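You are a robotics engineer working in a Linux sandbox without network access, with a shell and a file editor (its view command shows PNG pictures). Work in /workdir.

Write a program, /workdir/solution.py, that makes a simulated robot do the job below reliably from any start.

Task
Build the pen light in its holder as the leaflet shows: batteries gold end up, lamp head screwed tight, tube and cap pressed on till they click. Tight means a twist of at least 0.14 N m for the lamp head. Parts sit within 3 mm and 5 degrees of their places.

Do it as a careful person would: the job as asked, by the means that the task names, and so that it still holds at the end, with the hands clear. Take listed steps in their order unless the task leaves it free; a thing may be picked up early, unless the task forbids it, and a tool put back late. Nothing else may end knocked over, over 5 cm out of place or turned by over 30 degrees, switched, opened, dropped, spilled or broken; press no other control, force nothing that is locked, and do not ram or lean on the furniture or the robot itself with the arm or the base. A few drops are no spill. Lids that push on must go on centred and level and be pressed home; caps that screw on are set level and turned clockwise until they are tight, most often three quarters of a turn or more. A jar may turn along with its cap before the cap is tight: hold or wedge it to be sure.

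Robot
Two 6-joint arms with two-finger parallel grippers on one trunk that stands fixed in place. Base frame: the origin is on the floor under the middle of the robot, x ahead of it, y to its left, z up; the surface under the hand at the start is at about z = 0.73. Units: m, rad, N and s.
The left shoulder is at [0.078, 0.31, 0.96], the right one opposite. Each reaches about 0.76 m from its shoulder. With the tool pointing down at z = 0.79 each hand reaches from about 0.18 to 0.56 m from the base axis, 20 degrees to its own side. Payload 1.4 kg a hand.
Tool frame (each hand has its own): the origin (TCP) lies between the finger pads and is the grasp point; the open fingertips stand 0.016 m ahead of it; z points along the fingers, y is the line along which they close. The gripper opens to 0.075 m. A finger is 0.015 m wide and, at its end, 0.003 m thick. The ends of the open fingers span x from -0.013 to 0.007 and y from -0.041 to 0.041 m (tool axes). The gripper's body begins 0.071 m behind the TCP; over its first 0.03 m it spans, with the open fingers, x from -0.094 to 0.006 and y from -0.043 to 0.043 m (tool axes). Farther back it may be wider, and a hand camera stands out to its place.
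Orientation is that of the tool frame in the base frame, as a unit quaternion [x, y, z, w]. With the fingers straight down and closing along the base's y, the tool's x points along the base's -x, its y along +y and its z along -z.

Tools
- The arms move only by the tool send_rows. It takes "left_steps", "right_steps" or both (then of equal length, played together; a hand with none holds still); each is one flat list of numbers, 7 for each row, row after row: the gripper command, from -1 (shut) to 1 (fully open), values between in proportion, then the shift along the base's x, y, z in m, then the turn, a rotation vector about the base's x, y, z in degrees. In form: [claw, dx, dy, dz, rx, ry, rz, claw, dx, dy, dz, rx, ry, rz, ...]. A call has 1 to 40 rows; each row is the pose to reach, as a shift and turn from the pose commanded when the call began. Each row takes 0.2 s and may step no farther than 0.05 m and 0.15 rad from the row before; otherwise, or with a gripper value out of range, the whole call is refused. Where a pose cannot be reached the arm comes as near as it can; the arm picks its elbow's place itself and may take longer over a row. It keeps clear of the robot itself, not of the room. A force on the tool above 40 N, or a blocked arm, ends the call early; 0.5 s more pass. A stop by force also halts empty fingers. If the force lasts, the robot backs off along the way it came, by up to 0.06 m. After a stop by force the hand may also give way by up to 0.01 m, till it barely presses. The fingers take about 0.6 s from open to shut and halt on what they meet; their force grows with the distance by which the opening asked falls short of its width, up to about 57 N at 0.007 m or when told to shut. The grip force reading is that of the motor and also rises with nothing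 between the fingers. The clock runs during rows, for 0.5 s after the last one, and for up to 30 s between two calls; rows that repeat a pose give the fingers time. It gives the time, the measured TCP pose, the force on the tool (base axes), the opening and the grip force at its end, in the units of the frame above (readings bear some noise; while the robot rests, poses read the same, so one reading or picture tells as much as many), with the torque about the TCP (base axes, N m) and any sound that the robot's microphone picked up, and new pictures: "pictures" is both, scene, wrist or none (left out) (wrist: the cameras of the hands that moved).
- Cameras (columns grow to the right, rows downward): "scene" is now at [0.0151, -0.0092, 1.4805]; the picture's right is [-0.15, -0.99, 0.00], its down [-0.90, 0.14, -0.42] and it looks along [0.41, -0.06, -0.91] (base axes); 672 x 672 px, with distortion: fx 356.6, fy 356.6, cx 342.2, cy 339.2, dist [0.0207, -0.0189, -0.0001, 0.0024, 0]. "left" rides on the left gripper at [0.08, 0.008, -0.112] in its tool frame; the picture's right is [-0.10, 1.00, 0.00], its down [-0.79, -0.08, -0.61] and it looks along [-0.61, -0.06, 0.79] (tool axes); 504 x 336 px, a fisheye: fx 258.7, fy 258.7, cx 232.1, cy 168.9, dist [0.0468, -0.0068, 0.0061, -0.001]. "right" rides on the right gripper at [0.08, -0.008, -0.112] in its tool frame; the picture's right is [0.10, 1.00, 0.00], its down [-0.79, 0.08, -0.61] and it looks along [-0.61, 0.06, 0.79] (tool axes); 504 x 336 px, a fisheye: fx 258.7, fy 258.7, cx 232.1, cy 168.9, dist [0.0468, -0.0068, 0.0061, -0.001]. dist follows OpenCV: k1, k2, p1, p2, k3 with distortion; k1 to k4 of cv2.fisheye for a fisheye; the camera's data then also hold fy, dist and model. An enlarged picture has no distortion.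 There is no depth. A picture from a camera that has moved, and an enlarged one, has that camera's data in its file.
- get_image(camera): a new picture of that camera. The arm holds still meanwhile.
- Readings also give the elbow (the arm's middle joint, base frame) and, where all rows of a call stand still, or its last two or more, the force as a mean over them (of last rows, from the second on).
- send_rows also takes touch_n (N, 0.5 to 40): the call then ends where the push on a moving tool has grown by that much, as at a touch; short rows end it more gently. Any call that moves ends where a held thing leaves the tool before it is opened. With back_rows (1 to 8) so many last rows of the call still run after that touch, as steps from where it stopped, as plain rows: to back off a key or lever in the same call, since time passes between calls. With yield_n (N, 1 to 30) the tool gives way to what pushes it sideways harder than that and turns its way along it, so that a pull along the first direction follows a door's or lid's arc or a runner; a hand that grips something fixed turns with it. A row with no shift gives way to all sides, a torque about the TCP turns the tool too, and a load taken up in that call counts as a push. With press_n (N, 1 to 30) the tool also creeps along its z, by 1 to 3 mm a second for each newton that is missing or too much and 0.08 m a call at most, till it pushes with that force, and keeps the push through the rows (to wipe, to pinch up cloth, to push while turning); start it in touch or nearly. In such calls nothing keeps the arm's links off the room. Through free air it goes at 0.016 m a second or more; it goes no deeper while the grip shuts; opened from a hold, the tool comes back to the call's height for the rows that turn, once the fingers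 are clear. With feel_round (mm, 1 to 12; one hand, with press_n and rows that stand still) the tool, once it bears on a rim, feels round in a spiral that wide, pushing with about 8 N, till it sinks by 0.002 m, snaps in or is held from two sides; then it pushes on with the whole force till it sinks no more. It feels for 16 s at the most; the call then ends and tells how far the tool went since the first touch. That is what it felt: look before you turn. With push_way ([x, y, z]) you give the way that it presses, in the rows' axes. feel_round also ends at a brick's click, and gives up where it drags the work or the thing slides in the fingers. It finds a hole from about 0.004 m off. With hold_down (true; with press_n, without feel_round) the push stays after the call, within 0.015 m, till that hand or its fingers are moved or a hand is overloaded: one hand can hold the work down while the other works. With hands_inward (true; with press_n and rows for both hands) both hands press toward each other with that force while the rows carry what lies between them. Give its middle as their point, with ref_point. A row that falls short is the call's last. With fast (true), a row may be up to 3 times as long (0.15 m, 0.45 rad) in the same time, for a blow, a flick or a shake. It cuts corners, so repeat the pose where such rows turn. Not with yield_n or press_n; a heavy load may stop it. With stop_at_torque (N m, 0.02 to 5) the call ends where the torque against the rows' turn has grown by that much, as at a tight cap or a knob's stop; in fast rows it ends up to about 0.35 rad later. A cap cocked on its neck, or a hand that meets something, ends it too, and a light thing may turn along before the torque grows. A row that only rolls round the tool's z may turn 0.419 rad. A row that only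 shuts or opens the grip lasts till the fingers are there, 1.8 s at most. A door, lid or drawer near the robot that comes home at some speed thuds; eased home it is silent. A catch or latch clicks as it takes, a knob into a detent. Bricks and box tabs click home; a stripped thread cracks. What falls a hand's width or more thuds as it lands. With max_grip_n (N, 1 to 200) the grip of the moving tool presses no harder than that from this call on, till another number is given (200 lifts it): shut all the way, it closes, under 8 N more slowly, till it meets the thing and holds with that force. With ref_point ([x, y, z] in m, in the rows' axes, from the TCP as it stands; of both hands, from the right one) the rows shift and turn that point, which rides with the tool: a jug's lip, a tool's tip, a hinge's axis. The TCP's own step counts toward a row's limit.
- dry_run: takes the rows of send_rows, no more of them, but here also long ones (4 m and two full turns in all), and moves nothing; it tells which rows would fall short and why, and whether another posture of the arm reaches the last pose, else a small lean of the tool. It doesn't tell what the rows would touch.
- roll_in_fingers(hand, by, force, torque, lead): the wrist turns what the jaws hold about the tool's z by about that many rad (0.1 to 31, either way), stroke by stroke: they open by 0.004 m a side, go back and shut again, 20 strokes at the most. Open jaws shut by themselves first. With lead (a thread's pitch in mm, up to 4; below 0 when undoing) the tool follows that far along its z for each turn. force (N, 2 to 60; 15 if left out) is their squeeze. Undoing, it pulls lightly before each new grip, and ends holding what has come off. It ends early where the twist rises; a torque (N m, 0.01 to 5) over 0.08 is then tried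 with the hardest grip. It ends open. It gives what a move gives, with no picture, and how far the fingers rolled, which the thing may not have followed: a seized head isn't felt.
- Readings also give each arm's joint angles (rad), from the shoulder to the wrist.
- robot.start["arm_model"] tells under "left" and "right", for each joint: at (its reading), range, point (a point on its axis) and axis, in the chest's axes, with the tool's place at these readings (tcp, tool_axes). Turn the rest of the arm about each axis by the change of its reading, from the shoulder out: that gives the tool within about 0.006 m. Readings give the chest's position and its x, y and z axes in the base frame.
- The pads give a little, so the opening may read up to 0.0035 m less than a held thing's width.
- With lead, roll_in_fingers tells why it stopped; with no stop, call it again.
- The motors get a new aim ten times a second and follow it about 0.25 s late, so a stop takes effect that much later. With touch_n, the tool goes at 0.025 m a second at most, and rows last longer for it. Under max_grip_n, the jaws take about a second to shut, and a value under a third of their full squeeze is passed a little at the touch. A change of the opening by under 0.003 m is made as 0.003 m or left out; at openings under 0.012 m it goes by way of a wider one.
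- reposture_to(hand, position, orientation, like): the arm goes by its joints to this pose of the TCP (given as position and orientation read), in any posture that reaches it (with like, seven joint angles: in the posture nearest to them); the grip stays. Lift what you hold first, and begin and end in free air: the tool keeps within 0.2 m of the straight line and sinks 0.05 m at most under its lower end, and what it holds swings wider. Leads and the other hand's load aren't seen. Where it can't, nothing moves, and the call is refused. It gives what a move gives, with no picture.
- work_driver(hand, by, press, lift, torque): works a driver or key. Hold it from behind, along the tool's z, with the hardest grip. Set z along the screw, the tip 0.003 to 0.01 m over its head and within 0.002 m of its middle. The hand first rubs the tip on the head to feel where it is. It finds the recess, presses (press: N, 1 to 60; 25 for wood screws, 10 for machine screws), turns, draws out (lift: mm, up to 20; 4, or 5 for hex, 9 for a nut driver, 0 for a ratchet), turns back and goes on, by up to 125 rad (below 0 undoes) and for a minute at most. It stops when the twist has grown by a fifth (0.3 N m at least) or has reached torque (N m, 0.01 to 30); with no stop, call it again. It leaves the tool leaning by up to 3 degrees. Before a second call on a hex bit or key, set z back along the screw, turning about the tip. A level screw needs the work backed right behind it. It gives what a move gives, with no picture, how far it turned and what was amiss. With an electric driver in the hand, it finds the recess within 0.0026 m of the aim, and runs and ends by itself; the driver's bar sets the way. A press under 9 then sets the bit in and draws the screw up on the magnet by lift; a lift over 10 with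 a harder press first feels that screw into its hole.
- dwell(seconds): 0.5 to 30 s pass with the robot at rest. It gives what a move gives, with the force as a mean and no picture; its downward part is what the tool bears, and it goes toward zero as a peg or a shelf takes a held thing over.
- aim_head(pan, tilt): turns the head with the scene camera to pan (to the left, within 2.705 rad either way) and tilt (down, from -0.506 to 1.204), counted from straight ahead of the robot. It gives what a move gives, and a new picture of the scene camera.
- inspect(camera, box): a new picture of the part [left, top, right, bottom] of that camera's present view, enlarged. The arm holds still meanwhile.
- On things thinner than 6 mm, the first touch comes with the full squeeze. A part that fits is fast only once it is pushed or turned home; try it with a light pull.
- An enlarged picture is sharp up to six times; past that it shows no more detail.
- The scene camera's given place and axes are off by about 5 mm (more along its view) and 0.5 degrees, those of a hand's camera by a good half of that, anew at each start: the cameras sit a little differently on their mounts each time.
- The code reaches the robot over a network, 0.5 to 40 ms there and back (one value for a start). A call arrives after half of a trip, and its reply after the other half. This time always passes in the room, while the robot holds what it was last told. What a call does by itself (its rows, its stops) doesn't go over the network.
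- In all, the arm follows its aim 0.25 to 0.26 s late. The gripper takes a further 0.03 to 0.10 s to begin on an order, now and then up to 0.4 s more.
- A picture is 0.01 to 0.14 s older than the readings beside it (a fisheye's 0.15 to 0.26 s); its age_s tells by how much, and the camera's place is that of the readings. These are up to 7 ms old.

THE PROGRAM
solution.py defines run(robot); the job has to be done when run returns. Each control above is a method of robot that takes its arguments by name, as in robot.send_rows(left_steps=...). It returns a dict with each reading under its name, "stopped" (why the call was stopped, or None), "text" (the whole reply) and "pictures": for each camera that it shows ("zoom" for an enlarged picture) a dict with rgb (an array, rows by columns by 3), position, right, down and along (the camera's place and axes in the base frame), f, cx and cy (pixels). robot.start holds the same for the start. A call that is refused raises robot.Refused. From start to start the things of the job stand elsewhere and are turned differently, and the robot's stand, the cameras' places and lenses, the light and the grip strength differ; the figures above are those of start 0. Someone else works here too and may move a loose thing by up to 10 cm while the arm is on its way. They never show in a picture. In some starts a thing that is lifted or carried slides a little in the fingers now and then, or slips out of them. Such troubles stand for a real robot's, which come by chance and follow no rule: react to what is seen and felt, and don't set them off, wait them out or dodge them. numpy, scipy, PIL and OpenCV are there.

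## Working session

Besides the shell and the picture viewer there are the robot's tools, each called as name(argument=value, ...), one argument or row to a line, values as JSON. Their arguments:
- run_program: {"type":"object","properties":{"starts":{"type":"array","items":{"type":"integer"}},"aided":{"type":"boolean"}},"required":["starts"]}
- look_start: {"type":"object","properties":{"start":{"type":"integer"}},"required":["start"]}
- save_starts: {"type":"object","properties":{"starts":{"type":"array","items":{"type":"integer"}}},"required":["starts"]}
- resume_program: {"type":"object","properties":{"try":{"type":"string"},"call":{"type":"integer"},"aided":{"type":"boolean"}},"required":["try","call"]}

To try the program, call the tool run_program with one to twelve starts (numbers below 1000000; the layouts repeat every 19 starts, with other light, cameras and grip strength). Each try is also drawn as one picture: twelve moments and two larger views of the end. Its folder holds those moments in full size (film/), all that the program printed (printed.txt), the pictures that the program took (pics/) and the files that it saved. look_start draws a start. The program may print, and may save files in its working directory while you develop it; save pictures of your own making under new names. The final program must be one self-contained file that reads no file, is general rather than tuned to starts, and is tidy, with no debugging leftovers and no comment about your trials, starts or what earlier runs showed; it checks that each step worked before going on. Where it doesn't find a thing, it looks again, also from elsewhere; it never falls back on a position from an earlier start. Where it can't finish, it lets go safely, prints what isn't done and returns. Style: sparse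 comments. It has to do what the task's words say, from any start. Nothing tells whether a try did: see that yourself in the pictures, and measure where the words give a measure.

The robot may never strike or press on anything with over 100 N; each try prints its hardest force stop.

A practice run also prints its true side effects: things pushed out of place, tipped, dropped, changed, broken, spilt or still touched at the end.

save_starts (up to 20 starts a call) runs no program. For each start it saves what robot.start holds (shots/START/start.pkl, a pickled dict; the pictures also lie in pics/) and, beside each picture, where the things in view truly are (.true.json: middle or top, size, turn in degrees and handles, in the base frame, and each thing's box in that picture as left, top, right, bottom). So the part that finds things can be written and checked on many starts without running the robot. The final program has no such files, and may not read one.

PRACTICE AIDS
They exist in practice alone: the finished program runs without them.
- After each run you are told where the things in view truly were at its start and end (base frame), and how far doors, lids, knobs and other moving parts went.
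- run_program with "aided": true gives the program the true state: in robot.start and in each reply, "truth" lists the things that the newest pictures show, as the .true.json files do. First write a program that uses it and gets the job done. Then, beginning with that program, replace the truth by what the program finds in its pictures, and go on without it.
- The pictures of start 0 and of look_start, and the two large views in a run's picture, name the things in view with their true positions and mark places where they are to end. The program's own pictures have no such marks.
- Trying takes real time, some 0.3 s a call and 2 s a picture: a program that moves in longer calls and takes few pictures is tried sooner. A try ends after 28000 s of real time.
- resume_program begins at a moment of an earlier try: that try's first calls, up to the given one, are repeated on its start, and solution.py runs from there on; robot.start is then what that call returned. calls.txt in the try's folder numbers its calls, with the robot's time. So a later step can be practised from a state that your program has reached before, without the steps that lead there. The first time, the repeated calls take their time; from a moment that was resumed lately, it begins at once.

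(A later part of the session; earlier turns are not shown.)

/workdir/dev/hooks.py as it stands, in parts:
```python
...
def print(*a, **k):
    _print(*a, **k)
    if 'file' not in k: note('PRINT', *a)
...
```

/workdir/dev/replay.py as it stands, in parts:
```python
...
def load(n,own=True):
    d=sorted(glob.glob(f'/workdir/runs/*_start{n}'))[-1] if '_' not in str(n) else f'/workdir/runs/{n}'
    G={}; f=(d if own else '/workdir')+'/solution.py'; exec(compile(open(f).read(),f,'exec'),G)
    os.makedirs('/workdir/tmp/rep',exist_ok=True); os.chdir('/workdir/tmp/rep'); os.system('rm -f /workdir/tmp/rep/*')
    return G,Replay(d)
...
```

```bash
cd /workdir; cat src/a_kin.py src/e_arm.py; cat dev/exp16.py dev/hooks.py
```

```text
from collections import namedtuple
from contextlib import suppress
from functools import lru_cache

import cv2
import numpy as np
from scipy import ndimage
from scipy.spatial import ConvexHull
from scipy.spatial.transform import Rotation

UP = np.array([0.0, 0.0, 1.0])
TABLE = 0.73
SIDES = ("left", "right")


# ---------------------------------------------------------------- geometry

def unit(v):
    return v / np.maximum(np.linalg.norm(v, axis=-1, keepdims=True), 1e-12)


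def norm(v):
    return np.linalg.norm(v, axis=-1)


def exp_rot(v):
    return cv2.Rodrigues(np.asarray(v, float))[0]


def log_rot(R):
    return Rotation.from_matrix(R).as_rotvec()


def pose(p=(0, 0, 0), R=None):
    T = np.eye(4)
    T[:3, 3] = p
    if R is not None:
        T[:3, :3] = R
    return T


def inv(T):
    return pose(-T[:3, :3].T @ T[:3, 3], T[:3, :3].T)


def apply(T, points):
    return np.asarray(points, float) @ T[:3, :3].T + T[:3, 3]


def moved(T, step):
    """T shifted by step[:3] and turned about its own origin by step[3:], in outer axes."""
    turn = exp_rot(step[3:]) if len(step) == 6 else np.eye(3)
    return pose(T[:3, 3] + step[:3], turn @ T[:3, :3])


def gap(T, goal):
    return np.r_[goal[:3, 3] - T[:3, 3], log_rot(goal[:3, :3] @ T[:3, :3].T)]


def spin(degrees):
    return pose(R=exp_rot(np.radians(degrees) * UP))


def raised(T, height):
    return pose(height * UP) @ T


def tool_axes(heading, tilt):
    """Jaws level, fingers leaning from straight down by tilt toward heading (degrees)."""
    angles = np.stack(np.broadcast_arrays(heading, 180.0 - np.asarray(tilt)), -1)
    return Rotation.from_euler("ZY", angles, degrees=True).as_matrix()


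# ---------------------------------------------------------------- arm model

SHOULDER = {"left": np.array([0.06, 0.3, 0.96]), "right": np.array([0.06, -0.3, 0.96])}
UPPER_ARM, FOREARM, BEND = 0.264, np.hypot(0.245, 0.06), np.arctan2(0.06, 0.245)
WRIST_TO_TCP = np.array([0.044, 0.0, 0.1663])
Q_LOW = np.array([-2.5, -1.536, BEND, -1.536, -1.536, -2.059])
Q_HIGH = np.array([2.5, 2.059, 3.054, 1.536, 1.536, 2.059])


def joints_for(side, T):
    """Joint angles for one or many tool poses; nan where out of reach."""
    x, z = T[..., :3, 0], T[..., :3, 2]
    wrist = T[..., :3, 3] - T[..., :3, :3] @ WRIST_TO_TCP - SHOULDER[side]
    out = unit(wrist * [1, 1, 0])
    pitch = np.arctan2((z * out).sum(-1), z[..., 2]) % (2 * np.pi)
    sin, cos = np.sin(pitch)[..., None], np.cos(pitch)[..., None]
    link, across = out * sin + UP * cos, out * cos - UP * sin
    reach = wrist - 0.074 * link - 0.02 * out
    c = ((reach ** 2).sum(-1) - UPPER_ARM ** 2 - FOREARM ** 2) / (2 * UPPER_ARM * FOREARM)
    elbow = np.arccos(np.where(np.abs(c) <= 1, c, np.nan))
    lift = np.arctan2((reach * out).sum(-1), reach[..., 2])
    lift = lift - np.arctan2(FOREARM * np.sin(elbow), UPPER_ARM + FOREARM * c)
    swing = np.arcsin(np.clip((z * np.cross(UP, out)).sum(-1), -1, 1))
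    roll = np.arctan2((x * np.cross(z, across)).sum(-1), (x * across).sum(-1))
    yaw = np.arctan2(out[..., 1], out[..., 0])
    return np.stack([yaw, lift, elbow + BEND, pitch - lift - elbow - BEND, swing, roll], -1)


def chain(side, q):
    """The tool pose, a point on each joint axis, and those axes."""
    out = np.array([np.cos(q[0]), np.sin(q[0]), 0.0])
    level = np.array([-out[1], out[0], 0.0])

    def lean(angle):
        return out * np.sin(angle) + UP * np.cos(angle)

    pitch = q[1] + q[2] + q[3]
    links = [SHOULDER[side], 0.02 * out, UPPER_ARM * lean(q[1]),
             FOREARM * lean(q[1] + q[2] - BEND), 0.074 * lean(pitch), np.zeros(3)]
    points = np.cumsum(links, 0)
    across = lean(pitch + np.pi / 2)
    z = lean(pitch) * np.cos(q[4]) + level * np.sin(q[4])
    x = across * np.cos(q[5]) + np.cross(z, across) * np.sin(q[5])
    R = np.stack([x, np.cross(z, x), z], 1)
    return pose(points[5] + R @ WRIST_TO_TCP, R), points, np.array([UP, level, level, level, -across, z])


def tool_pose(side, q):
    return chain(side, q)[0]


def jacobian(side, q):
    T, points, axes = chain(side, q)
    return np.r_[np.cross(axes, T[:3, 3] - points).T, axes.T]


# ---------------------------------------------------------------- cameras and arms

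TABLE_COLOUR = np.array([161.0, 148.0, 110.0])
STIFFNESS = np.array([80.0, 80, 80, 10, 10, 10])  # N m per rad
FRICTION = np.array([0.008, 0.029, 0.022, 0.021, 0.016, 0.016])  # rad that a joint trails its command
SAG = np.array([0, -0.005, -0.005, 0, 0, 0])
BACKLASH = np.array([0.003, 0.001, 0.001, 0.002, 0.002, 0.002])
SHOULDER_DOWN = np.eye(6)[1]
SLACK = spread(1.5, 0.25)  # of the hand's true pose, beyond what the arm's calibration explains
OPEN = 0.075


class Setback(Exception):
    """A step went wrong and may be tried again."""


class Resistance(Setback):
    """A turn ended at its torque limit."""


class Camera(Body):
    def __init__(self, robot, name, picture, hand=None):
        u, _, v = np.linalg.svd(np.stack([picture[axis] for axis in ("right", "down", "along")], 1))
        super().__init__(None, pose(picture["position"], u @ v))
        self.attach(hand)
        self.robot, self.name, self.lens = robot, name, picture
        rgb = np.asarray(picture["rgb"])
        self.size = np.array(rgb.shape[1::-1])
        spots = self.pixels(np.mgrid[0.22:0.75:30j, -0.6:0.6:60j, TABLE:1].reshape(3, -1).T).astype(int)
        spots = spots[((spots >= 0) & (spots < self.size)).all(1)]
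        colours = rgb[spots[:, 1], spots[:, 0]] + 1.0
        gain = TABLE_COLOUR / np.median(colours[colours.sum(1) > 0.7 * np.median(colours.sum(1))], 0)
        self.gain = gain / gain.mean()

    def pixels(self, points):
        """Roughly where points lie in the whole picture."""
        local = apply(inv(self.world), points)
        angle = np.minimum(np.arctan2(norm(local[..., :2]), local[..., 2]), 1.5)[..., None]
        radius = angle if self.lens.get("model") == "fisheye" else np.tan(angle)
        return [self.lens["cx"], self.lens["cy"]] + self.lens["f"] * radius * unit(local[..., :2])

    def view(self, point, radius):
        half = self.lens["f"] * radius / norm(point - self.world[:3, 3])
        half = np.clip(half, self.size[0] / 12, self.size.min() / 2 - 1)
        middle = np.clip(self.pixels(point), half + 0.5, self.size - half - 0.5)
        reply = self.robot.inspect(camera=self.name, box=np.r_[middle - half, middle + half].tolist())
        return View(reply["pictures"]["zoom"], self, self.gain)


class Arm:
    """q holds the joints as read and aim as commanded; hand is where the tool is believed to truly be."""

    def __init__(self, robot, side, belief, arms):
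        self.robot, self.side, self.belief, self.arms = robot, side, belief, arms
        self.q = self.aim = self.joints_in(robot.start)
        self.offset, self.sag, self.friction = np.zeros(6), SAG, FRICTION
        self.rocking = np.full(6, 1.8)
        self.opening, self.width, self.held, self.snapped = OPEN, OPEN, None, False
        self.hand = Body(palm_shape(), tool_pose(side, self.q))
        self.fingers = [Body(finger_shape(sign), pose(), self.hand) for sign in (1, -1)]
        self.camera = Camera(robot, side, robot.start["pictures"][side], self.hand)
        self.foot = Body(None, pose())
        belief.reset(self, np.diag(np.radians([0.7, 0.6, 0.8, 4, 1.5, 2.5]) ** 2))
        belief.reset(self.foot, spread([15, 12, 7], 0))
        belief.reset(self.camera, spread(2.5, 0.25))
        belief.reset(self.hand, SLACK)
        belief.carry(self.hand, [self.foot, self], np.c_[np.eye(6), jacobian(side, self.q)], SLACK)
        self.read(robot.start)

    def nudge(self, step):
        self.offset = self.offset + step

    def joints_in(self, reply):
        angles, mirror = reply[self.side + "_joint angles"], 1 if self.side == "right" else -1
        return np.array([mirror * angles[0], angles[1], angles[3], angles[4],
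                         mirror * (np.pi / 2 - angles[5]), mirror * angles[6]])

    def pose_at(self, q):
        return self.foot.T @ tool_pose(self.side, q + self.offset)

    def readings_for(self, poses):
        return joints_for(self.side, inv(self.foot.T) @ poses) - self.offset

    def joints(self, T):
        """The readings at which the hand truly has the pose T, going by where it truly is now."""
        q = self.readings_for(moved(T, gap(self.hand.T, self.pose_at(self.q))))
        if not ((q > Q_LOW + 0.02) & (q < Q_HIGH - 0.02)).all():
            raise Setback("a pose is out of reach")
        return q

    def rates(self, point):
        """How a point that rides with the hand moves with each joint."""
        _, points, axes = chain(self.side, self.q + self.offset)
        return np.cross(axes, point - points).T

    def read(self, reply, driven=False):
        old, new = self.q, self.joints_in(reply)
        new = np.where(driven | (np.abs(new - old) > 0.0035), new, old)  # an idle joint only rattles
        keep = np.exp(-np.abs(new - old).sum())
        self.hand.T = moved(self.pose_at(new), keep * gap(self.pose_at(old), self.hand.T))
        before, after = (jacobian(self.side, q + self.offset) for q in (old, new))
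        weights = np.c_[keep * np.eye(6), (1 - keep) * np.eye(6), after - keep * before]
        noise = (1 - keep ** 2) * SLACK + after * (driven * BACKLASH) ** 2 @ after.T
        self.belief.carry(self.hand, [self.hand, self.foot, self], weights, noise)
        self.q, self.reply, self.width = new, reply, reply[self.side + "_width"]
        for finger, sign in zip(self.fingers, (1, -1)):
            finger.T = pose([0, sign * self.width / 2, 0])

    def play(self, path, **options):
        """Commands one row for each set of joint angles."""
        path = np.clip(path, Q_LOW + 0.005, Q_HIGH - 0.005)
        for at in range(0, len(path), 40):
            start, rows = tool_pose(self.side, self.aim), []
            for q in path[at:at + 40]:
                step = gap(start, tool_pose(self.side, q))
                rows += [2 * self.opening / OPEN - 1, *step[:3], *np.degrees(step[3:])]
            try:
                reply = self.robot.send_rows(**{self.side + "_steps": [float(x) for x in rows]}, **options)
            except self.robot.Refused as refusal:
                raise Setback(f"a move was refused: {refusal}") from refusal
            self.read(reply, np.abs(path - self.q - self.sag).max(0) > 0.8 * self.friction)
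            self.snapped |= "snap" in reply["text"] or "click" in reply["text"]
            stop = reply["stopped"] or "out of reach" * ("out of reach" in reply["text"])
            self.aim = q
            if reply["stopped"]:
                self.rebase(reply)
            if self.held and ("left the tool" in stop or self.width < 0.003):
                name, self.held = self.held.kind.name, None
                raise Setback(f"the {name} slipped out of the fingers")
            if stop:
                raise (Resistance if "torque" in stop else Setback)(f"the {self.side} arm: {stop}")

    def rebase(self, reply):
        """A stop makes both arms hold where they are. Sets this one's command to a known pose."""
        for arm in self.arms:
            arm.aim = arm.joints_in(reply)
        T = tool_pose(self.side, self.aim)
        with suppress(self.robot.Refused):
            self.read(self.robot.reposture_to(
                hand=self.side, position=T[:3, 3].tolist(), like=list(reply[self.side + "_joint angles"]),
                orientation=Rotation.from_matrix(T[:3, :3]).as_quat().tolist()))
            note("rebased", mrad(self.q - self.aim))  #DBG

    def move(self, *stops, pace=1.0, rest=2, **options):
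        """Commands straight joint paths through the stops, eased at both ends of each."""
        path = [self.aim]
        for stop in stops:
            start = path[-1]
            speeds = np.array([jacobian(self.side, q) @ (stop - start) for q in np.linspace(start, stop, 4)])
            count = int(max(norm(speeds[:, :3]).max() / 0.03, norm(speeds[:, 3:]).max() / 0.09) / pace) + 1
            share = np.arange(1, count + 1)[:, None] / count
            path += list(start + (stop - start) * share ** 2 * (3 - 2 * share))
        self.play(path[1:] + path[-1:] * rest, **options)

    def follow(self, *goals, force=0, **options):
        """Takes the joints through the goals, commanding each ahead by what its friction takes."""
        path = np.array([self.q, *goals])
        ways = np.clip(np.diff(path, axis=0) / 0.001, -1, 1)
        leads = self.sag + self.friction * ways + [self.lean(q, PAD, force) for q in goals]
        self.move(self.q + leads[0], *(path[1:] + leads), **options)
        return ways[-1]

    def catch_up(self, goal):
        """Commands those joints further that friction has left short of the goal."""
        for _ in range(2):
            short = goal - self.q
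            short *= (np.abs(short) > 0.008) & (short * (self.aim - self.q - self.sag) > 0)
            if short.any():
                self.move(self.aim + np.clip(short, -0.025, 0.025), pace=0.5)

    def sweep(self, *goals):
        """Follows a path through free air, and learns the friction from where the lighter joints stop."""
        way = self.follow(*goals).astype(int) * [1, 0, 1, 1, 1, 1]
        short = np.clip(goals[-1] - self.q, -0.01, 0.01)
        self.sag = self.sag + 0.15 * short * way ** 2
        self.friction = np.clip(self.friction + 0.15 * short * way, 0.6 * FRICTION, 1.6 * FRICTION)
        self.catch_up(goals[-1])

    def slide(self, T):
        """Moves the hand slowly and straight toward a true pose. Gives the joints aimed at."""
        step = gap(self.hand.T, T)
        count = int(max(norm(step[:3]) / 0.008, np.abs(self.joints(T) - self.q).max() / 0.025)) + 1
        goals = [self.joints(moved(self.hand.T, step * (k + 1) / count)) for k in range(count)]
        self.follow(*goals, pace=0.5)
        return goals[-1]

    def glide(self, T):
        self.catch_up(self.slide(T))

    def over(self, goal, height):
        """The pose from which lowering the shoulder by that height leads to the goal."""
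        twist = jacobian(self.side, self.joints(goal) + self.offset)[:, 1]
        return moved(goal, twist * height / twist[2])

    def trim(self, goal, tip, within):
        """Aims a point of the tool from just over its goal, so that lowering the shoulder takes it there.

        True if there was nothing to correct."""
        for count in range(4):
            here = apply(self.hand.T, tip)
            way, rates = apply(goal, tip) - here, self.rates(here)
            level = (np.eye(3) - np.outer(rates[:, 1] / rates[2, 1], UP))[:2]
            miss, effects = level @ way, level @ rates[:, 3:5]
            askew = norm(gap(self.hand.T, self.over(goal, -way[2]))[3:5])
            note("  miss", miss, "above", -way[2], "lean", round(np.degrees(askew), 1) + .1)  #DBG
            if norm(miss) < within and askew < 0.04 and 0.001 < -way[2] < 0.016:
                return count == 0
            change = np.linalg.solve(effects, miss)
            if askew + norm(change) < 0.04 and 0.003 < rates[2, 3:5] @ change - way[2] < 0.015:
                needed = norm((effects * change).T) > 0.45 * within
                self.settle(self.q + [0, 0, 0, *change, 0], np.array([3, 4])[needed])
            else:
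                if not 0.004 < (self.q - self.joints(goal))[1] * rates[2, 1] < 0.014:
                    self.glide(self.over(goal, 0.009))
                self.settle(self.joints(goal), [0, 2, 3, 4, 5])
        return False

    def turn(self, centre, degrees, step, **options):
        """Turns the hand about an upright axis."""
        angles = np.linspace(0, degrees, int(abs(degrees) / step) + 2)[1:]
        self.follow(*(self.joints(pose(centre) @ spin(angle) @ pose(-centre) @ self.hand.T) for angle in angles),
                    **options)

    def settle(self, goal, joints):
        """Rocks the commands of some joints ever less about their goal, so that friction leaves them there."""
        chosen = np.isin(np.arange(6), joints)
        middle = np.where(chosen, goal, self.q) + self.sag
        swings = np.linspace(self.rocking, 0.8, 14) * chosen * self.friction * [1, 1, -1, 1, -1, 1]
        wanted = goal - self.q
        self.play([(self.aim + middle) / 2, middle, *(middle + swing * (-1) ** k for k, swing in enumerate(swings)),
                   middle, middle])
        short = chosen * (goal - self.q)
        stuck = chosen & (np.abs(short - wanted) < 0.25 * np.abs(wanted))
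        self.rocking = np.clip(self.rocking + 0.25 * stuck - 0.03 * chosen, 1.8, 2.6)
        self.sag = self.sag + 0.5 * np.clip(short, -0.02, 0.02)

    def lower(self, depth, force=4):
        """Lowers the tool by the shoulder alone, or till it meets about that force.

        If the shoulder has just gone down, the lead that it needed then is the measure of its friction."""
        begin = apply(self.hand.T, PAD)
        rate = -self.rates(begin)[2, 1]
        lead = friction = (self.aim - self.q - self.sag)[1]
        if lead < 0.6 * FRICTION[1]:
            lead, friction = 0.8 * FRICTION[1], 1.25 * FRICTION[1]
        aim = self.q + self.sag + lead * SHOULDER_DOWN
        for _ in range(8):
            left = apply(self.hand.T, PAD)[2] - begin[2] + depth
            if left < 0.001 or (aim - self.q - self.sag)[1] > friction + force * rate / STIFFNESS[1]:
                break
            before, aim = aim, aim + max(left / rate, 0.003) * SHOULDER_DOWN
            self.move(*np.linspace(before, aim, 4))

    def lean(self, q, point, force):
        """How far the commands must lie beyond the joints to bear straight down at a point of the tool."""
        T, points, axes = chain(self.side, q + self.offset)
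        return -force * np.cross(axes, apply(T, point) - points)[:, 2] / STIFFNESS

    def relax(self):
        self.move(self.q + self.sag, pace=0.5)

    def set_jaws(self, opening, squeeze=200):
        self.opening = min(opening, OPEN)
        self.play([self.aim] * 3, max_grip_n=squeeze)

def run(robot):
    robot=_Robot(robot); H=Handler(Scene(robot)); S=H.scene; H.prepare(); t=H.locate(TUBE); _print(truth(H,'tube'))
    arm=S.arms[int(t.middle[1]<0)]; ax=t.world[:3,2]; n=0
    for tilt,dist in ((0,.03),):
        for end in (0,1):
            p=apply(t.world,[0,0,end*.112]); out=ax*(2*end-1); _print('end',end,round(np.degrees(np.arctan2(out[1],out[0]))))
            for el in (90,55,30,125):
                eye=p+.15*(np.cos(np.radians(el))*out+np.sin(np.radians(el))*UP)*(1.7 if el==30 else 1.15)
                best=None
                for h in range(-100,101,10):
                    for tl in range(-30,100,10):
                        R=tool_axes(h,tl); T=pose(eye-R@arm.camera.T[:3,3],R); c=T@arm.camera.T
                        loc=apply(inv(c),p); cost=H.planner.costs(arm,T[None],S.camera and Part(CAP,pose()))[0]+5*(loc[0]/loc[2])**2+5*(loc[1]/loc[2]+.25)**2 if loc[2]>0 else np.inf
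                        if not best or cost<best[0]: best=cost,T
                if best[0]>30: _print('skip',el); continue
                H.travel(arm,arm.joints(best[1])); S.see(arm.camera,[t]); p=apply(t.world,[0,0,end*.112])
                v=arm.camera.view(p,.032); _Image.fromarray(np.clip(v.rgb,0,255).astype(np.uint8)).save(f'e{end}_{el}.png')

# ======== development hooks
import time as _time, traceback as _tb, pickle as _pk
from PIL import Image as _Image
_S = dict(n=0, t=0, truth={}, job=None, said=set())
def _fmt(x):
    if isinstance(x, np.ndarray):
        k = np.array([1e3] * 3 + [57.3] * 3)[:len(x)]
        return "[" + " ".join(f"{v:.1f}" for v in x * k) + "]"
    if isinstance(x, float) and abs(x) < 0.099 and x: return f"{x * 1e3:.1f}mm"
    if isinstance(x, float): return f"{x:.2f}"
    return str(x)
def note(*a): print(f"{_S['t']:.0f}s", *map(_fmt, a))
def mrad(q): return str(np.round(np.array(q) * 1e3).astype(int).tolist())
def truth(job, *names):
    r = job.scene.camera.robot
    if 'truth' not in r.start: return ''
    r.get_image(camera='scene'); t = _S['truth']; t = t['things'] if isinstance(t, dict) else t; out = 'TRUE'
    for n in names:
        c = [x for x in t if x['name'].endswith(n)]
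        if c: x = max(c, key=lambda x: x['centre'][2]); out += f" {n[-4:]} {mrad(x['centre'])} y{x['yaw']:.0f} t{x['tilt']}"
    return out
def _overlay(view, bodies, occ):
    im = np.clip(view.rgb, 0, 255).astype(np.uint8).copy()
    for b in bodies:
        o = Outline(view, b, occ)
        if not len(o): continue
        off, cl = o.offsets(1.5)
        for u, f, c in zip(o.pixels, off, cl):
            cv2.circle(im, tuple(np.round(u * 8).astype(int).tolist()), 9, (0, 255, 0) if abs(f) < 1.5 and c > .15 else (255, 0, 0), -1, cv2.LINE_AA, 3)
    return im[::-1, ::-1] if view.camera.world[2, 1] > 0 else im
_confirm = Scene.confirm
def _c(self, views, *groups, **k):
    view = views[0]; b = groups[-1][0]; before = inv(view.camera.world) @ b.world; snap = {'n': 0}
    def shot():
        snap['im'] = np.hstack([cv2.resize(np.ascontiguousarray(_overlay(v, sum(groups, []), self.things + self.hands)), (view.size, view.size)) for v in views]); snap['t'] = [self.tally([v], g) for v in views for g in groups]
        snap['d'] = view.camera.world[:3, :3] @ gap(before, inv(view.camera.world) @ b.world)[:3]
    def match(v, *g):
        f = Scene.match(self, v, *g); shot(); snap['n'] += 1
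        return f
    self.match = match
    try: ok = _confirm(self, views, *groups, **k)
    finally: del self.match
    if ok: shot()
    _S['n'] += 1; a = groups[0][0]
    _Image.fromarray(snap['im']).save(f"v{_S['n']:03}.jpg", quality=88)
    note(f"   v{_S['n']} {''.join(v.camera.name[0] for v in views)} {a.kind.name[-4:] if a.kind else ''}", *[f"{a / n:.2f}/{n}" for a, n in snap['t']], snap['d'], '*' * (snap['n'] - 1), "" if ok else "REJECTED")
    return ok
Scene.confirm = _c
class _Robot:
    def __init__(s, r): s.r = r; s.start = r.start; s.Refused = r.Refused; _pk.dump(dict(r.start), open('replies.pkl', 'wb'))
    def __getattr__(s, name):
        def call(**k):
            r = getattr(s.r, name)(**k); _S['t'] = r.get('time', _S['t'])
            _pk.dump((name, k, {**r, 'pictures': {c: {**p, 'rgb': None} for c, p in r.get('pictures', {}).items()}}), open('replies.pkl', 'ab'))
            if r.get('truth'): _S['truth'] = r['truth']
            if name not in ('inspect', 'aim_head', 'get_image'):
                ex = [l for l in r['text'].split('\n') if l and not l.startswith(('left_', 'left joints', 'right_', 'right joints', 'chest', 'head', 'time', 'stops so'))]
                ex = [l for l in ex if l not in _S.setdefault('said', set()) or 'heard' in l or 'stopped' in l]; _S['said'].update(ex)
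                if ex: note('TEXT', ' | '.join(ex)[:300])
            return r
        return call
_run = run
_print = print
def print(*a, **k):
    _print(*a, **k)
    if 'file' not in k: note('PRINT', *a)
def run(robot):
    t = _time.process_time()
    try: _run(_Robot(robot))
    except Exception: print(_tb.format_exc()[-900:])
    note('cpu', int(_time.process_time() - t))
_STATES = {}
def _restore(robot):
    import io, base64, zlib
    class U(_pk.Unpickler):
        def persistent_load(s, k): return robot if k == 'robot' else eval(k)
    t = min(_STATES, key=lambda t: abs(t - robot.start['time']))
    scene, base = U(io.BytesIO(zlib.decompress(base64.b64decode(_STATES[t])))).load()
    return Handler(scene), base
```

View /workdir/tmp/a.png

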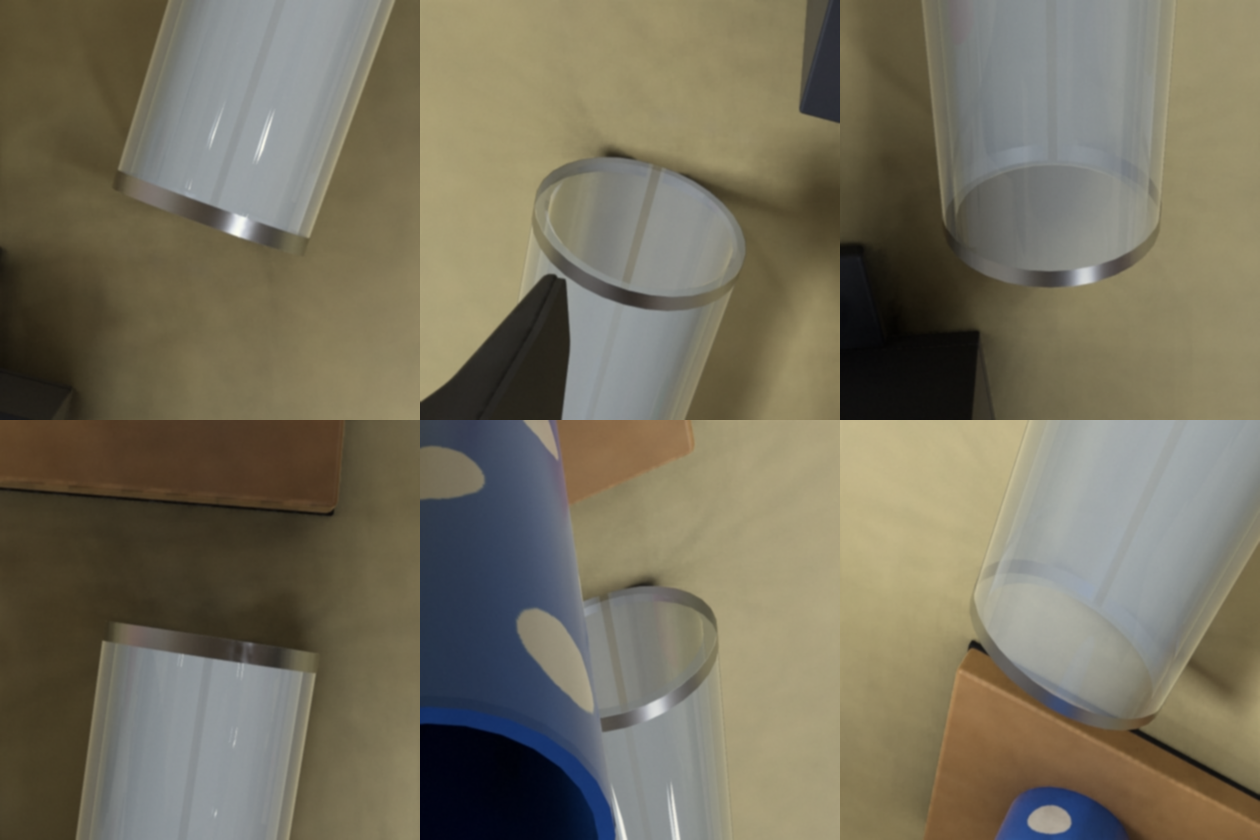

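```bash
cd /workdir; python3 -c "
from PIL import Image
import json
a=Image.open('runs/050_start8/e0_90.png');b=Image.open('runs/050_start8/e1_90.png');print(a.size)
a=a.rotate(180+18.5,Image.BICUBIC);b=b.rotate(8,Image.BICUBIC)
s=a.size[0]
box=(int(s*.2),int(s*.38),int(s*.8),int(s*.68))
o=Image.new('RGB',(1400,1400))
for i,x in enumerate((a,b)): o.paste(x.crop(box).resize((1400,700),Image.BICUBIC),(0,700*i))
o.save('tmp/a.png')
t=json.load(open('shots/8/pics/000_scene.true.json'))
t=t['things'] if isinstance(t,dict) else t
for x in t:
  if 'tube' in x['name'] or 'leaf' in x['name'] or 'liner' in x['name']: print(x)
"; ls runs/050_start8 runs/050_start8/pics | head -50
```

```text
(504, 504)
{'name': 'pink liner', 'centre': [0.685, -0.092, 0.78], 'size': [0.028, 0.028, 0.1], 'yaw': 57.0, 'tilt': 0, 'foot_top_z': [0.73, 0.83], 'box': [347, 268, 359, 300]}
{'name': 'clear tube', 'centre': [0.483, -0.172, 0.747], 'size': [0.034, 0.034, 0.112], 'yaw': 175.0, 'tilt': 90, 'foot_top_z': [0.73, 0.764], 'box': [369, 344, 414, 357]}
{'name': 'blue liner', 'centre': [0.49, -0.28, 0.79], 'size': [0.028, 0.028, 0.1], 'yaw': -90.0, 'tilt': 0, 'foot_top_z': [0.74, 0.84]}
runs/050_start8:
calls.txt
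e0_125.png
e0_55.png
e0_90.png
e1_125.png
e1_30.png
e1_55.png
e1_90.png
film
film.png
log.txt
pics
printed.txt
replies.pkl
solution.py
v001.jpg
v002.jpg
v003.jpg
v004.jpg
v005.jpg
v006.jpg
v007.jpg
v008.jpg
v009.jpg
v010.jpg
v011.jpg
v012.jpg
v013.jpg
v014.jpg
v015.jpg
v016.jpg
v017.jpg

runs/050_start8/pics:
000_left.json
000_left.png
000_right.json
000_right.png
000_scene.json
000_scene.png
001_scene.json
001_scene.png
002_zoom.json
002_zoom.png
005_zoom.json
005_zoom.png
008_zoom.json
008_zoom.png
009_zoom.json
```

View /workdir/tmp/a.png

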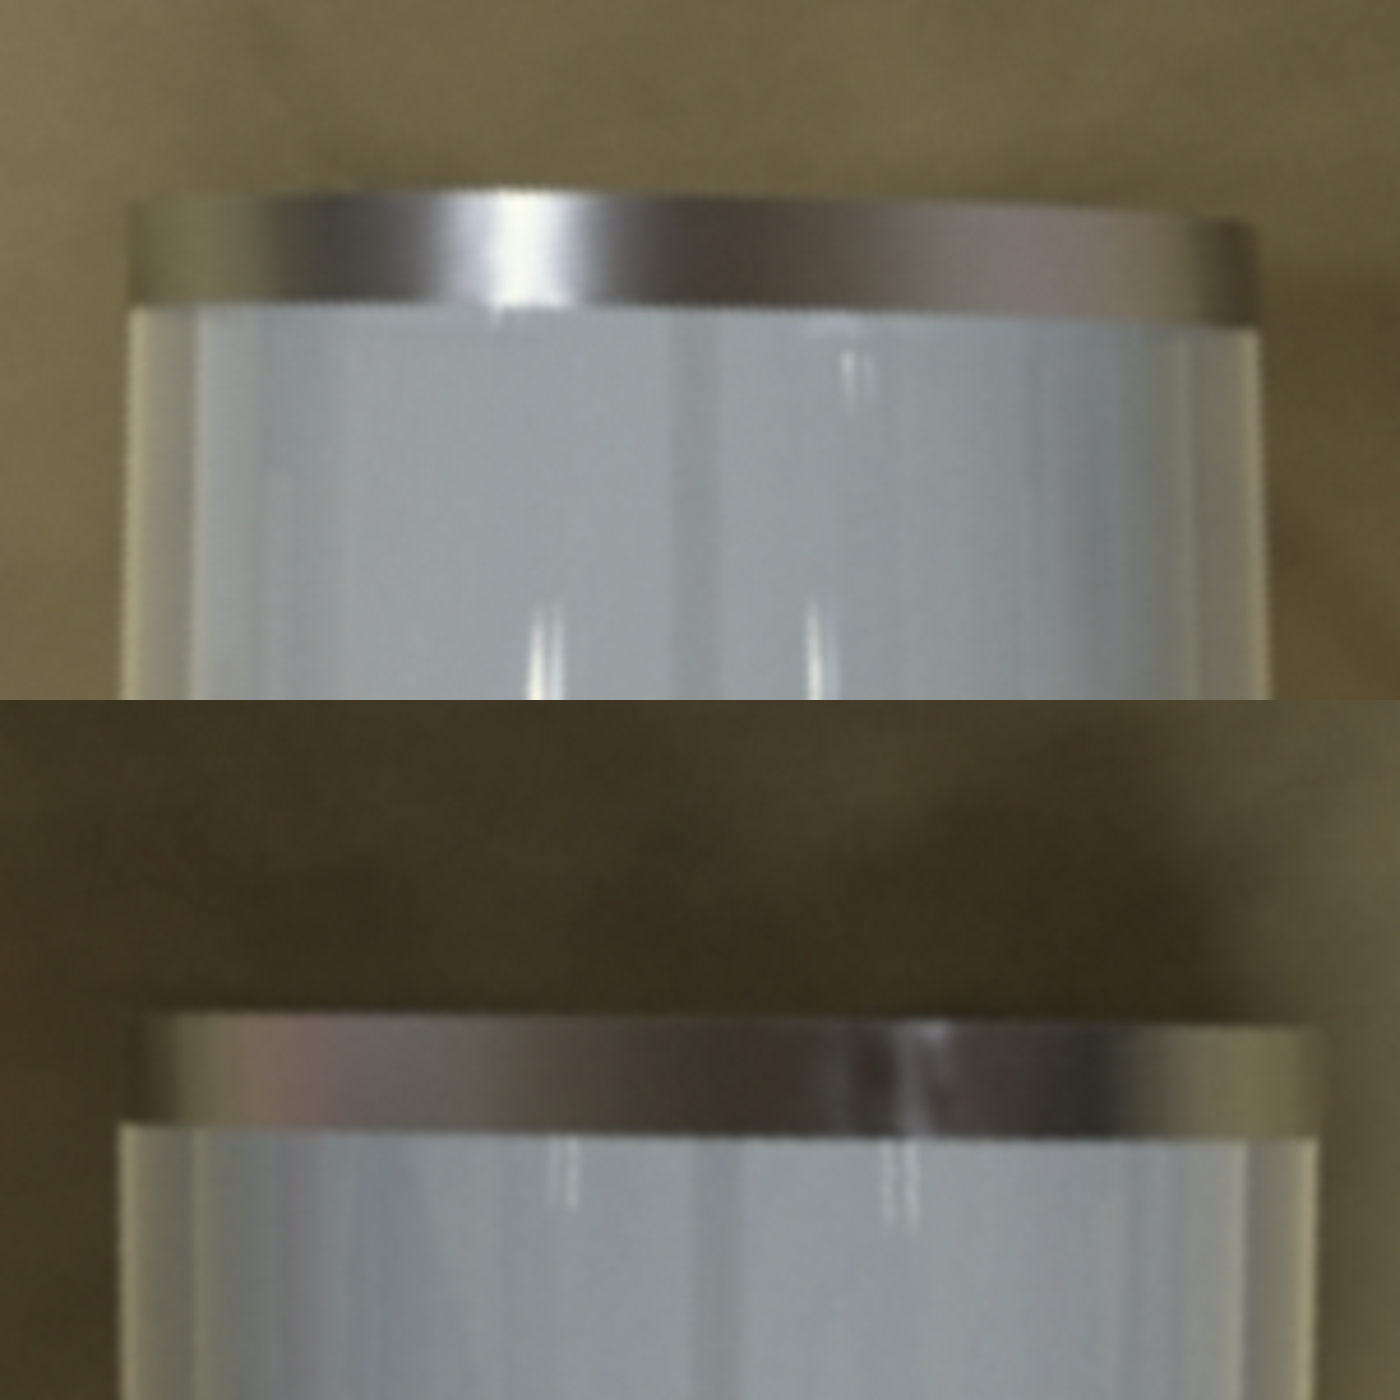

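```bash
cd /workdir; for r in 030_* 031_start2 032_start14 033_start2; do for d in runs/$r; do echo "== $d"; tail -n 28 $d/printed.txt | cut -c1-200; done; done; ls dev; python3 - <<'E'
import json,glob
for s in range(19):
    t=json.load(open(f'shots/{s}/pics/000_scene.true.json')); t=t['things'] if isinstance(t,dict) else t
    o=f'{s:2d}'
    for n in ('holder','tube','cap','pink liner'):
        for x in t:
            if x['name'].endswith(n): o+=f" | {n[-5:]} {x['centre'][0]:.2f} {x['centre'][1]:5.2f} y{x['yaw']:4.0f} t{x.get('tilt')}"
    print(o)
E
```

```text
== runs/030_start2
in cap  -0.6  -0.3 106.4 [0.5 0.9] F [-2.9, -1.5, -0.7] False 8
3 cap  -0.6  -0.3 101.6 [0.9 1.3] F [-2.9, -1.9, 3.4] False 9
9 cap  -0.6  -0.3 101.4 [0.4 0.8] F [0.3, -0.2, 9.7] False 10
12 cap  -0.6  -0.3 101.3 [0.1 0.5] F [-1.1, -0.8, 13.5] False 11
15 cap  -0.5  -0.3 101.2 [0.  0.5] F [-2.7, -1.2, 16.7] False 12
18 cap  -0.5  -0.3 101.2 [0.1 0.4] F [-3.0, -1.2, 20.5] False 13
21 cap  -0.5  -0.3 101.1 [-0.1  0.4] F [-1.4, -1.1, 21.6] False 14
3 cap  -0.3  -0.2 101.4 [-0.   0.3] F [-1.5, -1.3, 6.2] False 15
relaxed cap  -0.2  -0.1 101.5 [-0.1  0.3] F [-2.4, -1.2, 0.4] False 16
p15 cap   0.4   0.3 101.5 [0.3 0.7] F [-8.0, -5.0, 14.7] False 17
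[]
p22 cap   0.6   0.4 101.6 [0.3 0.8] F [-16.8, -11.3, 22.0] False 18
[]
p28 cap   0.6   0.4 101.6 [0.3 0.8] F [-18.6, -11.3, 24.9] False 19
[]
== runs/031_start2
in cap  -0.1  -0.6 105.7 [0.5 1.2] F [-1.1, -0.9, 0.5] False 7
[3, 6, 9, 12, 15, 18, 21, 21, 21, 21, 21, 21, 21, 21, 21, 21, 21, 21] 0.188 0.63 cap  -0.2  -0.6 101.2 [0.4 1.1] F [-0.8, -0.7, 21.9] False 8
[18, 22, 26, 22, 18, 18] 0.227 0.78 cap  -0.1  -0.6 101.1 [0.2 0.8] F [-3.6, -0.9, 21.1] False 9
[22, 26, 30, 26, 22, 18, 18] 0.256 0.90 cap  -0.1  -0.5 101.1 [-0.1  0.5] F [-1.4, -0.4, 19.0] False 10
[22, 26, 30, 32, 32, 30, 26, 22, 18, 18] 0.270 0.95 cap  -0.0  -0.5 101.1 [-0.   0.5] F [-2.3, -1.7, 19.8] False 11
[22, 24, 24, 24, 24, 24, 24, 24, 24, 24, 24, 24, 24] 0.212 0.72 cap   0.0  -0.5 101.0 [-0.1  0.4] F [-1.8, -1.6, 24.8] False 12
sed: row 1 steps farther than a row can; nothing moved
[3, 6, 9, 12, 15, 18, 21, 24, 27, 30, 30, 30, 30, 30, 30, 30] 0.254 0.90 cap   0.0  -0.5 101.0 [-0.1  0.3] F [-1.8, -1.6, 24.8] False 13
== runs/032_start14
in cap  -0.6  -0.0 104.5 [-1.5 -0.3] F [-0.8, 1.2, -0.2] False 8
[3, 3, 3] 0.032 0.10 cap  -0.5  -0.1 102.1 [-1.4 -0.6] F [-0.8, 0.2, 3.5] False 9
[6, 6, 6] 0.064 0.19 cap  -0.3  -0.2 102.0 [-1.3 -0.9] F [-0.3, 0.2, 7.4] False 10
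[9, 9, 9] 0.095 0.29 cap  -0.3  -0.2 101.8 [-1.3 -0.9] F [0.0, 1.0, 10.6] False 11
[12, 12, 12] 0.125 0.39 cap  -0.3  -0.1 101.5 [-1.5 -0.9] F [-2.2, 1.0, 14.4] False 12
[15, 15, 15] 0.154 0.48 cap  -0.3  -0.1 100.9 [-1.3 -0.9] F [-1.9, 1.8, 16.8] True 13
[18, 18, 18] 0.182 0.58 cap  -0.3  -0.1 100.8 [-1.4 -0.8] F [-2.2, 1.7, 19.7] True 14
[15, 12, 9, 6, 3, 3] 0.154 0.48 cap  -0.2  -0.1 101.1 [-1.2 -1.1] F [-2.9, 1.2, 6.4] True 15
== runs/033_start2
in cap  -0.0  -0.4 107.4 [0.3 0.9] F [0.2, -0.7, 1.6] False 7
3 cap  -0.2  -0.5 101.8 [0.3 1.1] F [-2.8, -0.7, 4.0] False 8
[('iner', 0, [0.84, 0.94]), ('tube', 180, [0.832, 0.945]), (' cap', 1, [0.932, 0.952])]
pull cap   0.3  -0.2 107.8 [-0.3  0.7] F [1.2, 0.6, -0.7] False 9
[('iner', 0, [0.84, 0.94]), ('tube', 180, [0.833, 0.945]), (' cap', 0, [0.941, 0.96])]
stopped in row 14 (right hand): the arm was blocked; th
30 cap   0.2  -0.2 101.6 [-0.1  0.9] F [-0.1, -0.2, 1.9] False 10
[('iner', 0, [0.84, 0.94]), ('tube', 180, [0.833, 0.945]), (' cap', 0, [0.933, 0.952])]
sed: row 1 steps farther than a row can; nothing moved
3 cap   0.2  -0.3 101.7 [-0.2  0.7] F [-0.1, -0.2, 1.9] False 11
pull cap  -0.3  -0.6 102.6 [-0.7 -0.2] F [2.9, 2.0, -0.3] False 12
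[('iner', 0, [0.84, 0.94]), ('tube', 180, [0.833, 0.945]), (' cap', 1, [0.941, 0.961])]
an1.py
an10.py
an11.py
an12.py
an13.py
an14.py
an15.py
an16.py
an3.py
an5.py
an6.py
an7.py
an8.py
an9.py
build.py
bundle.py
cmd.py
dims.py
dims2.py
ed.py
exp1.py
exp10.py
exp11.py
exp12.py
exp13.py
exp14.py
exp15.py
exp16.py
exp2.py
exp3.py
exp4.py
exp5.py
exp6.py
exp7.py
exp8.py
exp9.py
exphead.py
fing.py
fk.py
fr.py
g
hooks.py
kin.py
kin0.py
l
layouts.json
m
m2
mock.py
mock_extra.py
mont.py
mouth.py
off.py
old_parts.py
old_shape.py
old_vision.py
pics8
plan_test.py
replay.py
rp.py
s
st.py
state.py
t
vis.py
z.py
 0 | tube 0.61  0.01 y 142 t90 | cap 0.67 -0.22 y-150 t0 | liner 0.33 -0.20 y-147 t0
 1 | tube 0.55 -0.12 y -70 t90 | cap 0.40 -0.12 y -66 t0 | liner 0.56 -0.32 y 175 t0
 2 | tube 0.55  0.13 y  11 t90 | cap 0.36  0.08 y  20 t0 | liner 0.64 -0.20 y 102 t0
 3 | tube 0.66  0.06 y -73 t90 | cap 0.47  0.17 y-147 t0 | liner 0.48 -0.01 y -27 t0
 4 | tube 0.65 -0.23 y-174 t90 | cap 0.36 -0.20 y-150 t0 | liner 0.46 -0.11 y 161 t0
 5 | tube 0.62 -0.14 y  94 t90 | cap 0.47 -0.11 y 176 t0 | liner 0.51 -0.05 y   3 t0
 6 | tube 0.33 -0.22 y-133 t90 | cap 0.48 -0.17 y-155 t0 | liner 0.64 -0.17 y -16 t0
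 7 | tube 0.41 -0.22 y -66 t90 | cap 0.58  0.03 y-114 t0 | liner 0.66 -0.35 y -45 t0
 8 | tube 0.48 -0.17 y 175 t90 | cap 0.41 -0.02 y 171 t0 | liner 0.69 -0.09 y  57 t0
 9 | tube 0.65 -0.05 y-157 t90 | cap 0.55 -0.30 y  17 t0 | liner 0.57 -0.06 y  -4 t0
10 | tube 0.66 -0.09 y  23 t90 | cap 0.46 -0.25 y 160 t0 | liner 0.47 -0.11 y  31 t0
11 | tube 0.50 -0.07 y -72 t90 | cap 0.43 -0.22 y 120 t0 | liner 0.33 -0.20 y -33 t0
12 | tube 0.66  0.15 y-105 t90 | cap 0.44  0.09 y  87 t0 | liner 0.57 -0.17 y  65 t0
13 | tube 0.63 -0.22 y-153 t90 | cap 0.46 -0.10 y  19 t0 | liner 0.48 -0.27 y 175 t0
14 | tube 0.36 -0.23 y  91 t90 | cap 0.53 -0.18 y -89 t0 | liner 0.62 -0.18 y -58 t0
15 | tube 0.44  0.01 y -30 t90 | cap 0.62 -0.12 y 118 t0 | liner 0.72 -0.11 y  36 t0
16 | tube 0.37 -0.05 y  14 t90 | cap 0.67 -0.23 y -71 t0 | liner 0.68 -0.12 y-105 t0
17 | tube 0.67  0.17 y-103 t90 | cap 0.51 -0.10 y -46 t0 | liner 0.58 -0.12 y  46 t0
18 | tube 0.62 -0.12 y -86 t90 | cap 0.54  0.12 y  43 t0 | liner 0.72 -0.12 y 133 t0
```

```bash
cd /workdir; python3 -c "
from PIL import Image, ImageOps
o=Image.new('RGB',(1500,1000))
for i,(n,b) in enumerate([('e0_55',(120,140,410,430)),('e0_125',(110,110,400,400)),('e1_30',(100,100,400,400)),('e1_55',(100,140,390,430)),('e1_125',(130,120,420,410))]):
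    x=Image.open(f'runs/050_start8/{n}.png').crop(b).resize((500,500),Image.BICUBIC)
    o.paste(ImageOps.autocontrast(x,cutoff=3,preserve_tone=True),(500*(i%3),500*(i//3)))
o.save('tmp/a.png')
"
```

```text
(no output)
```

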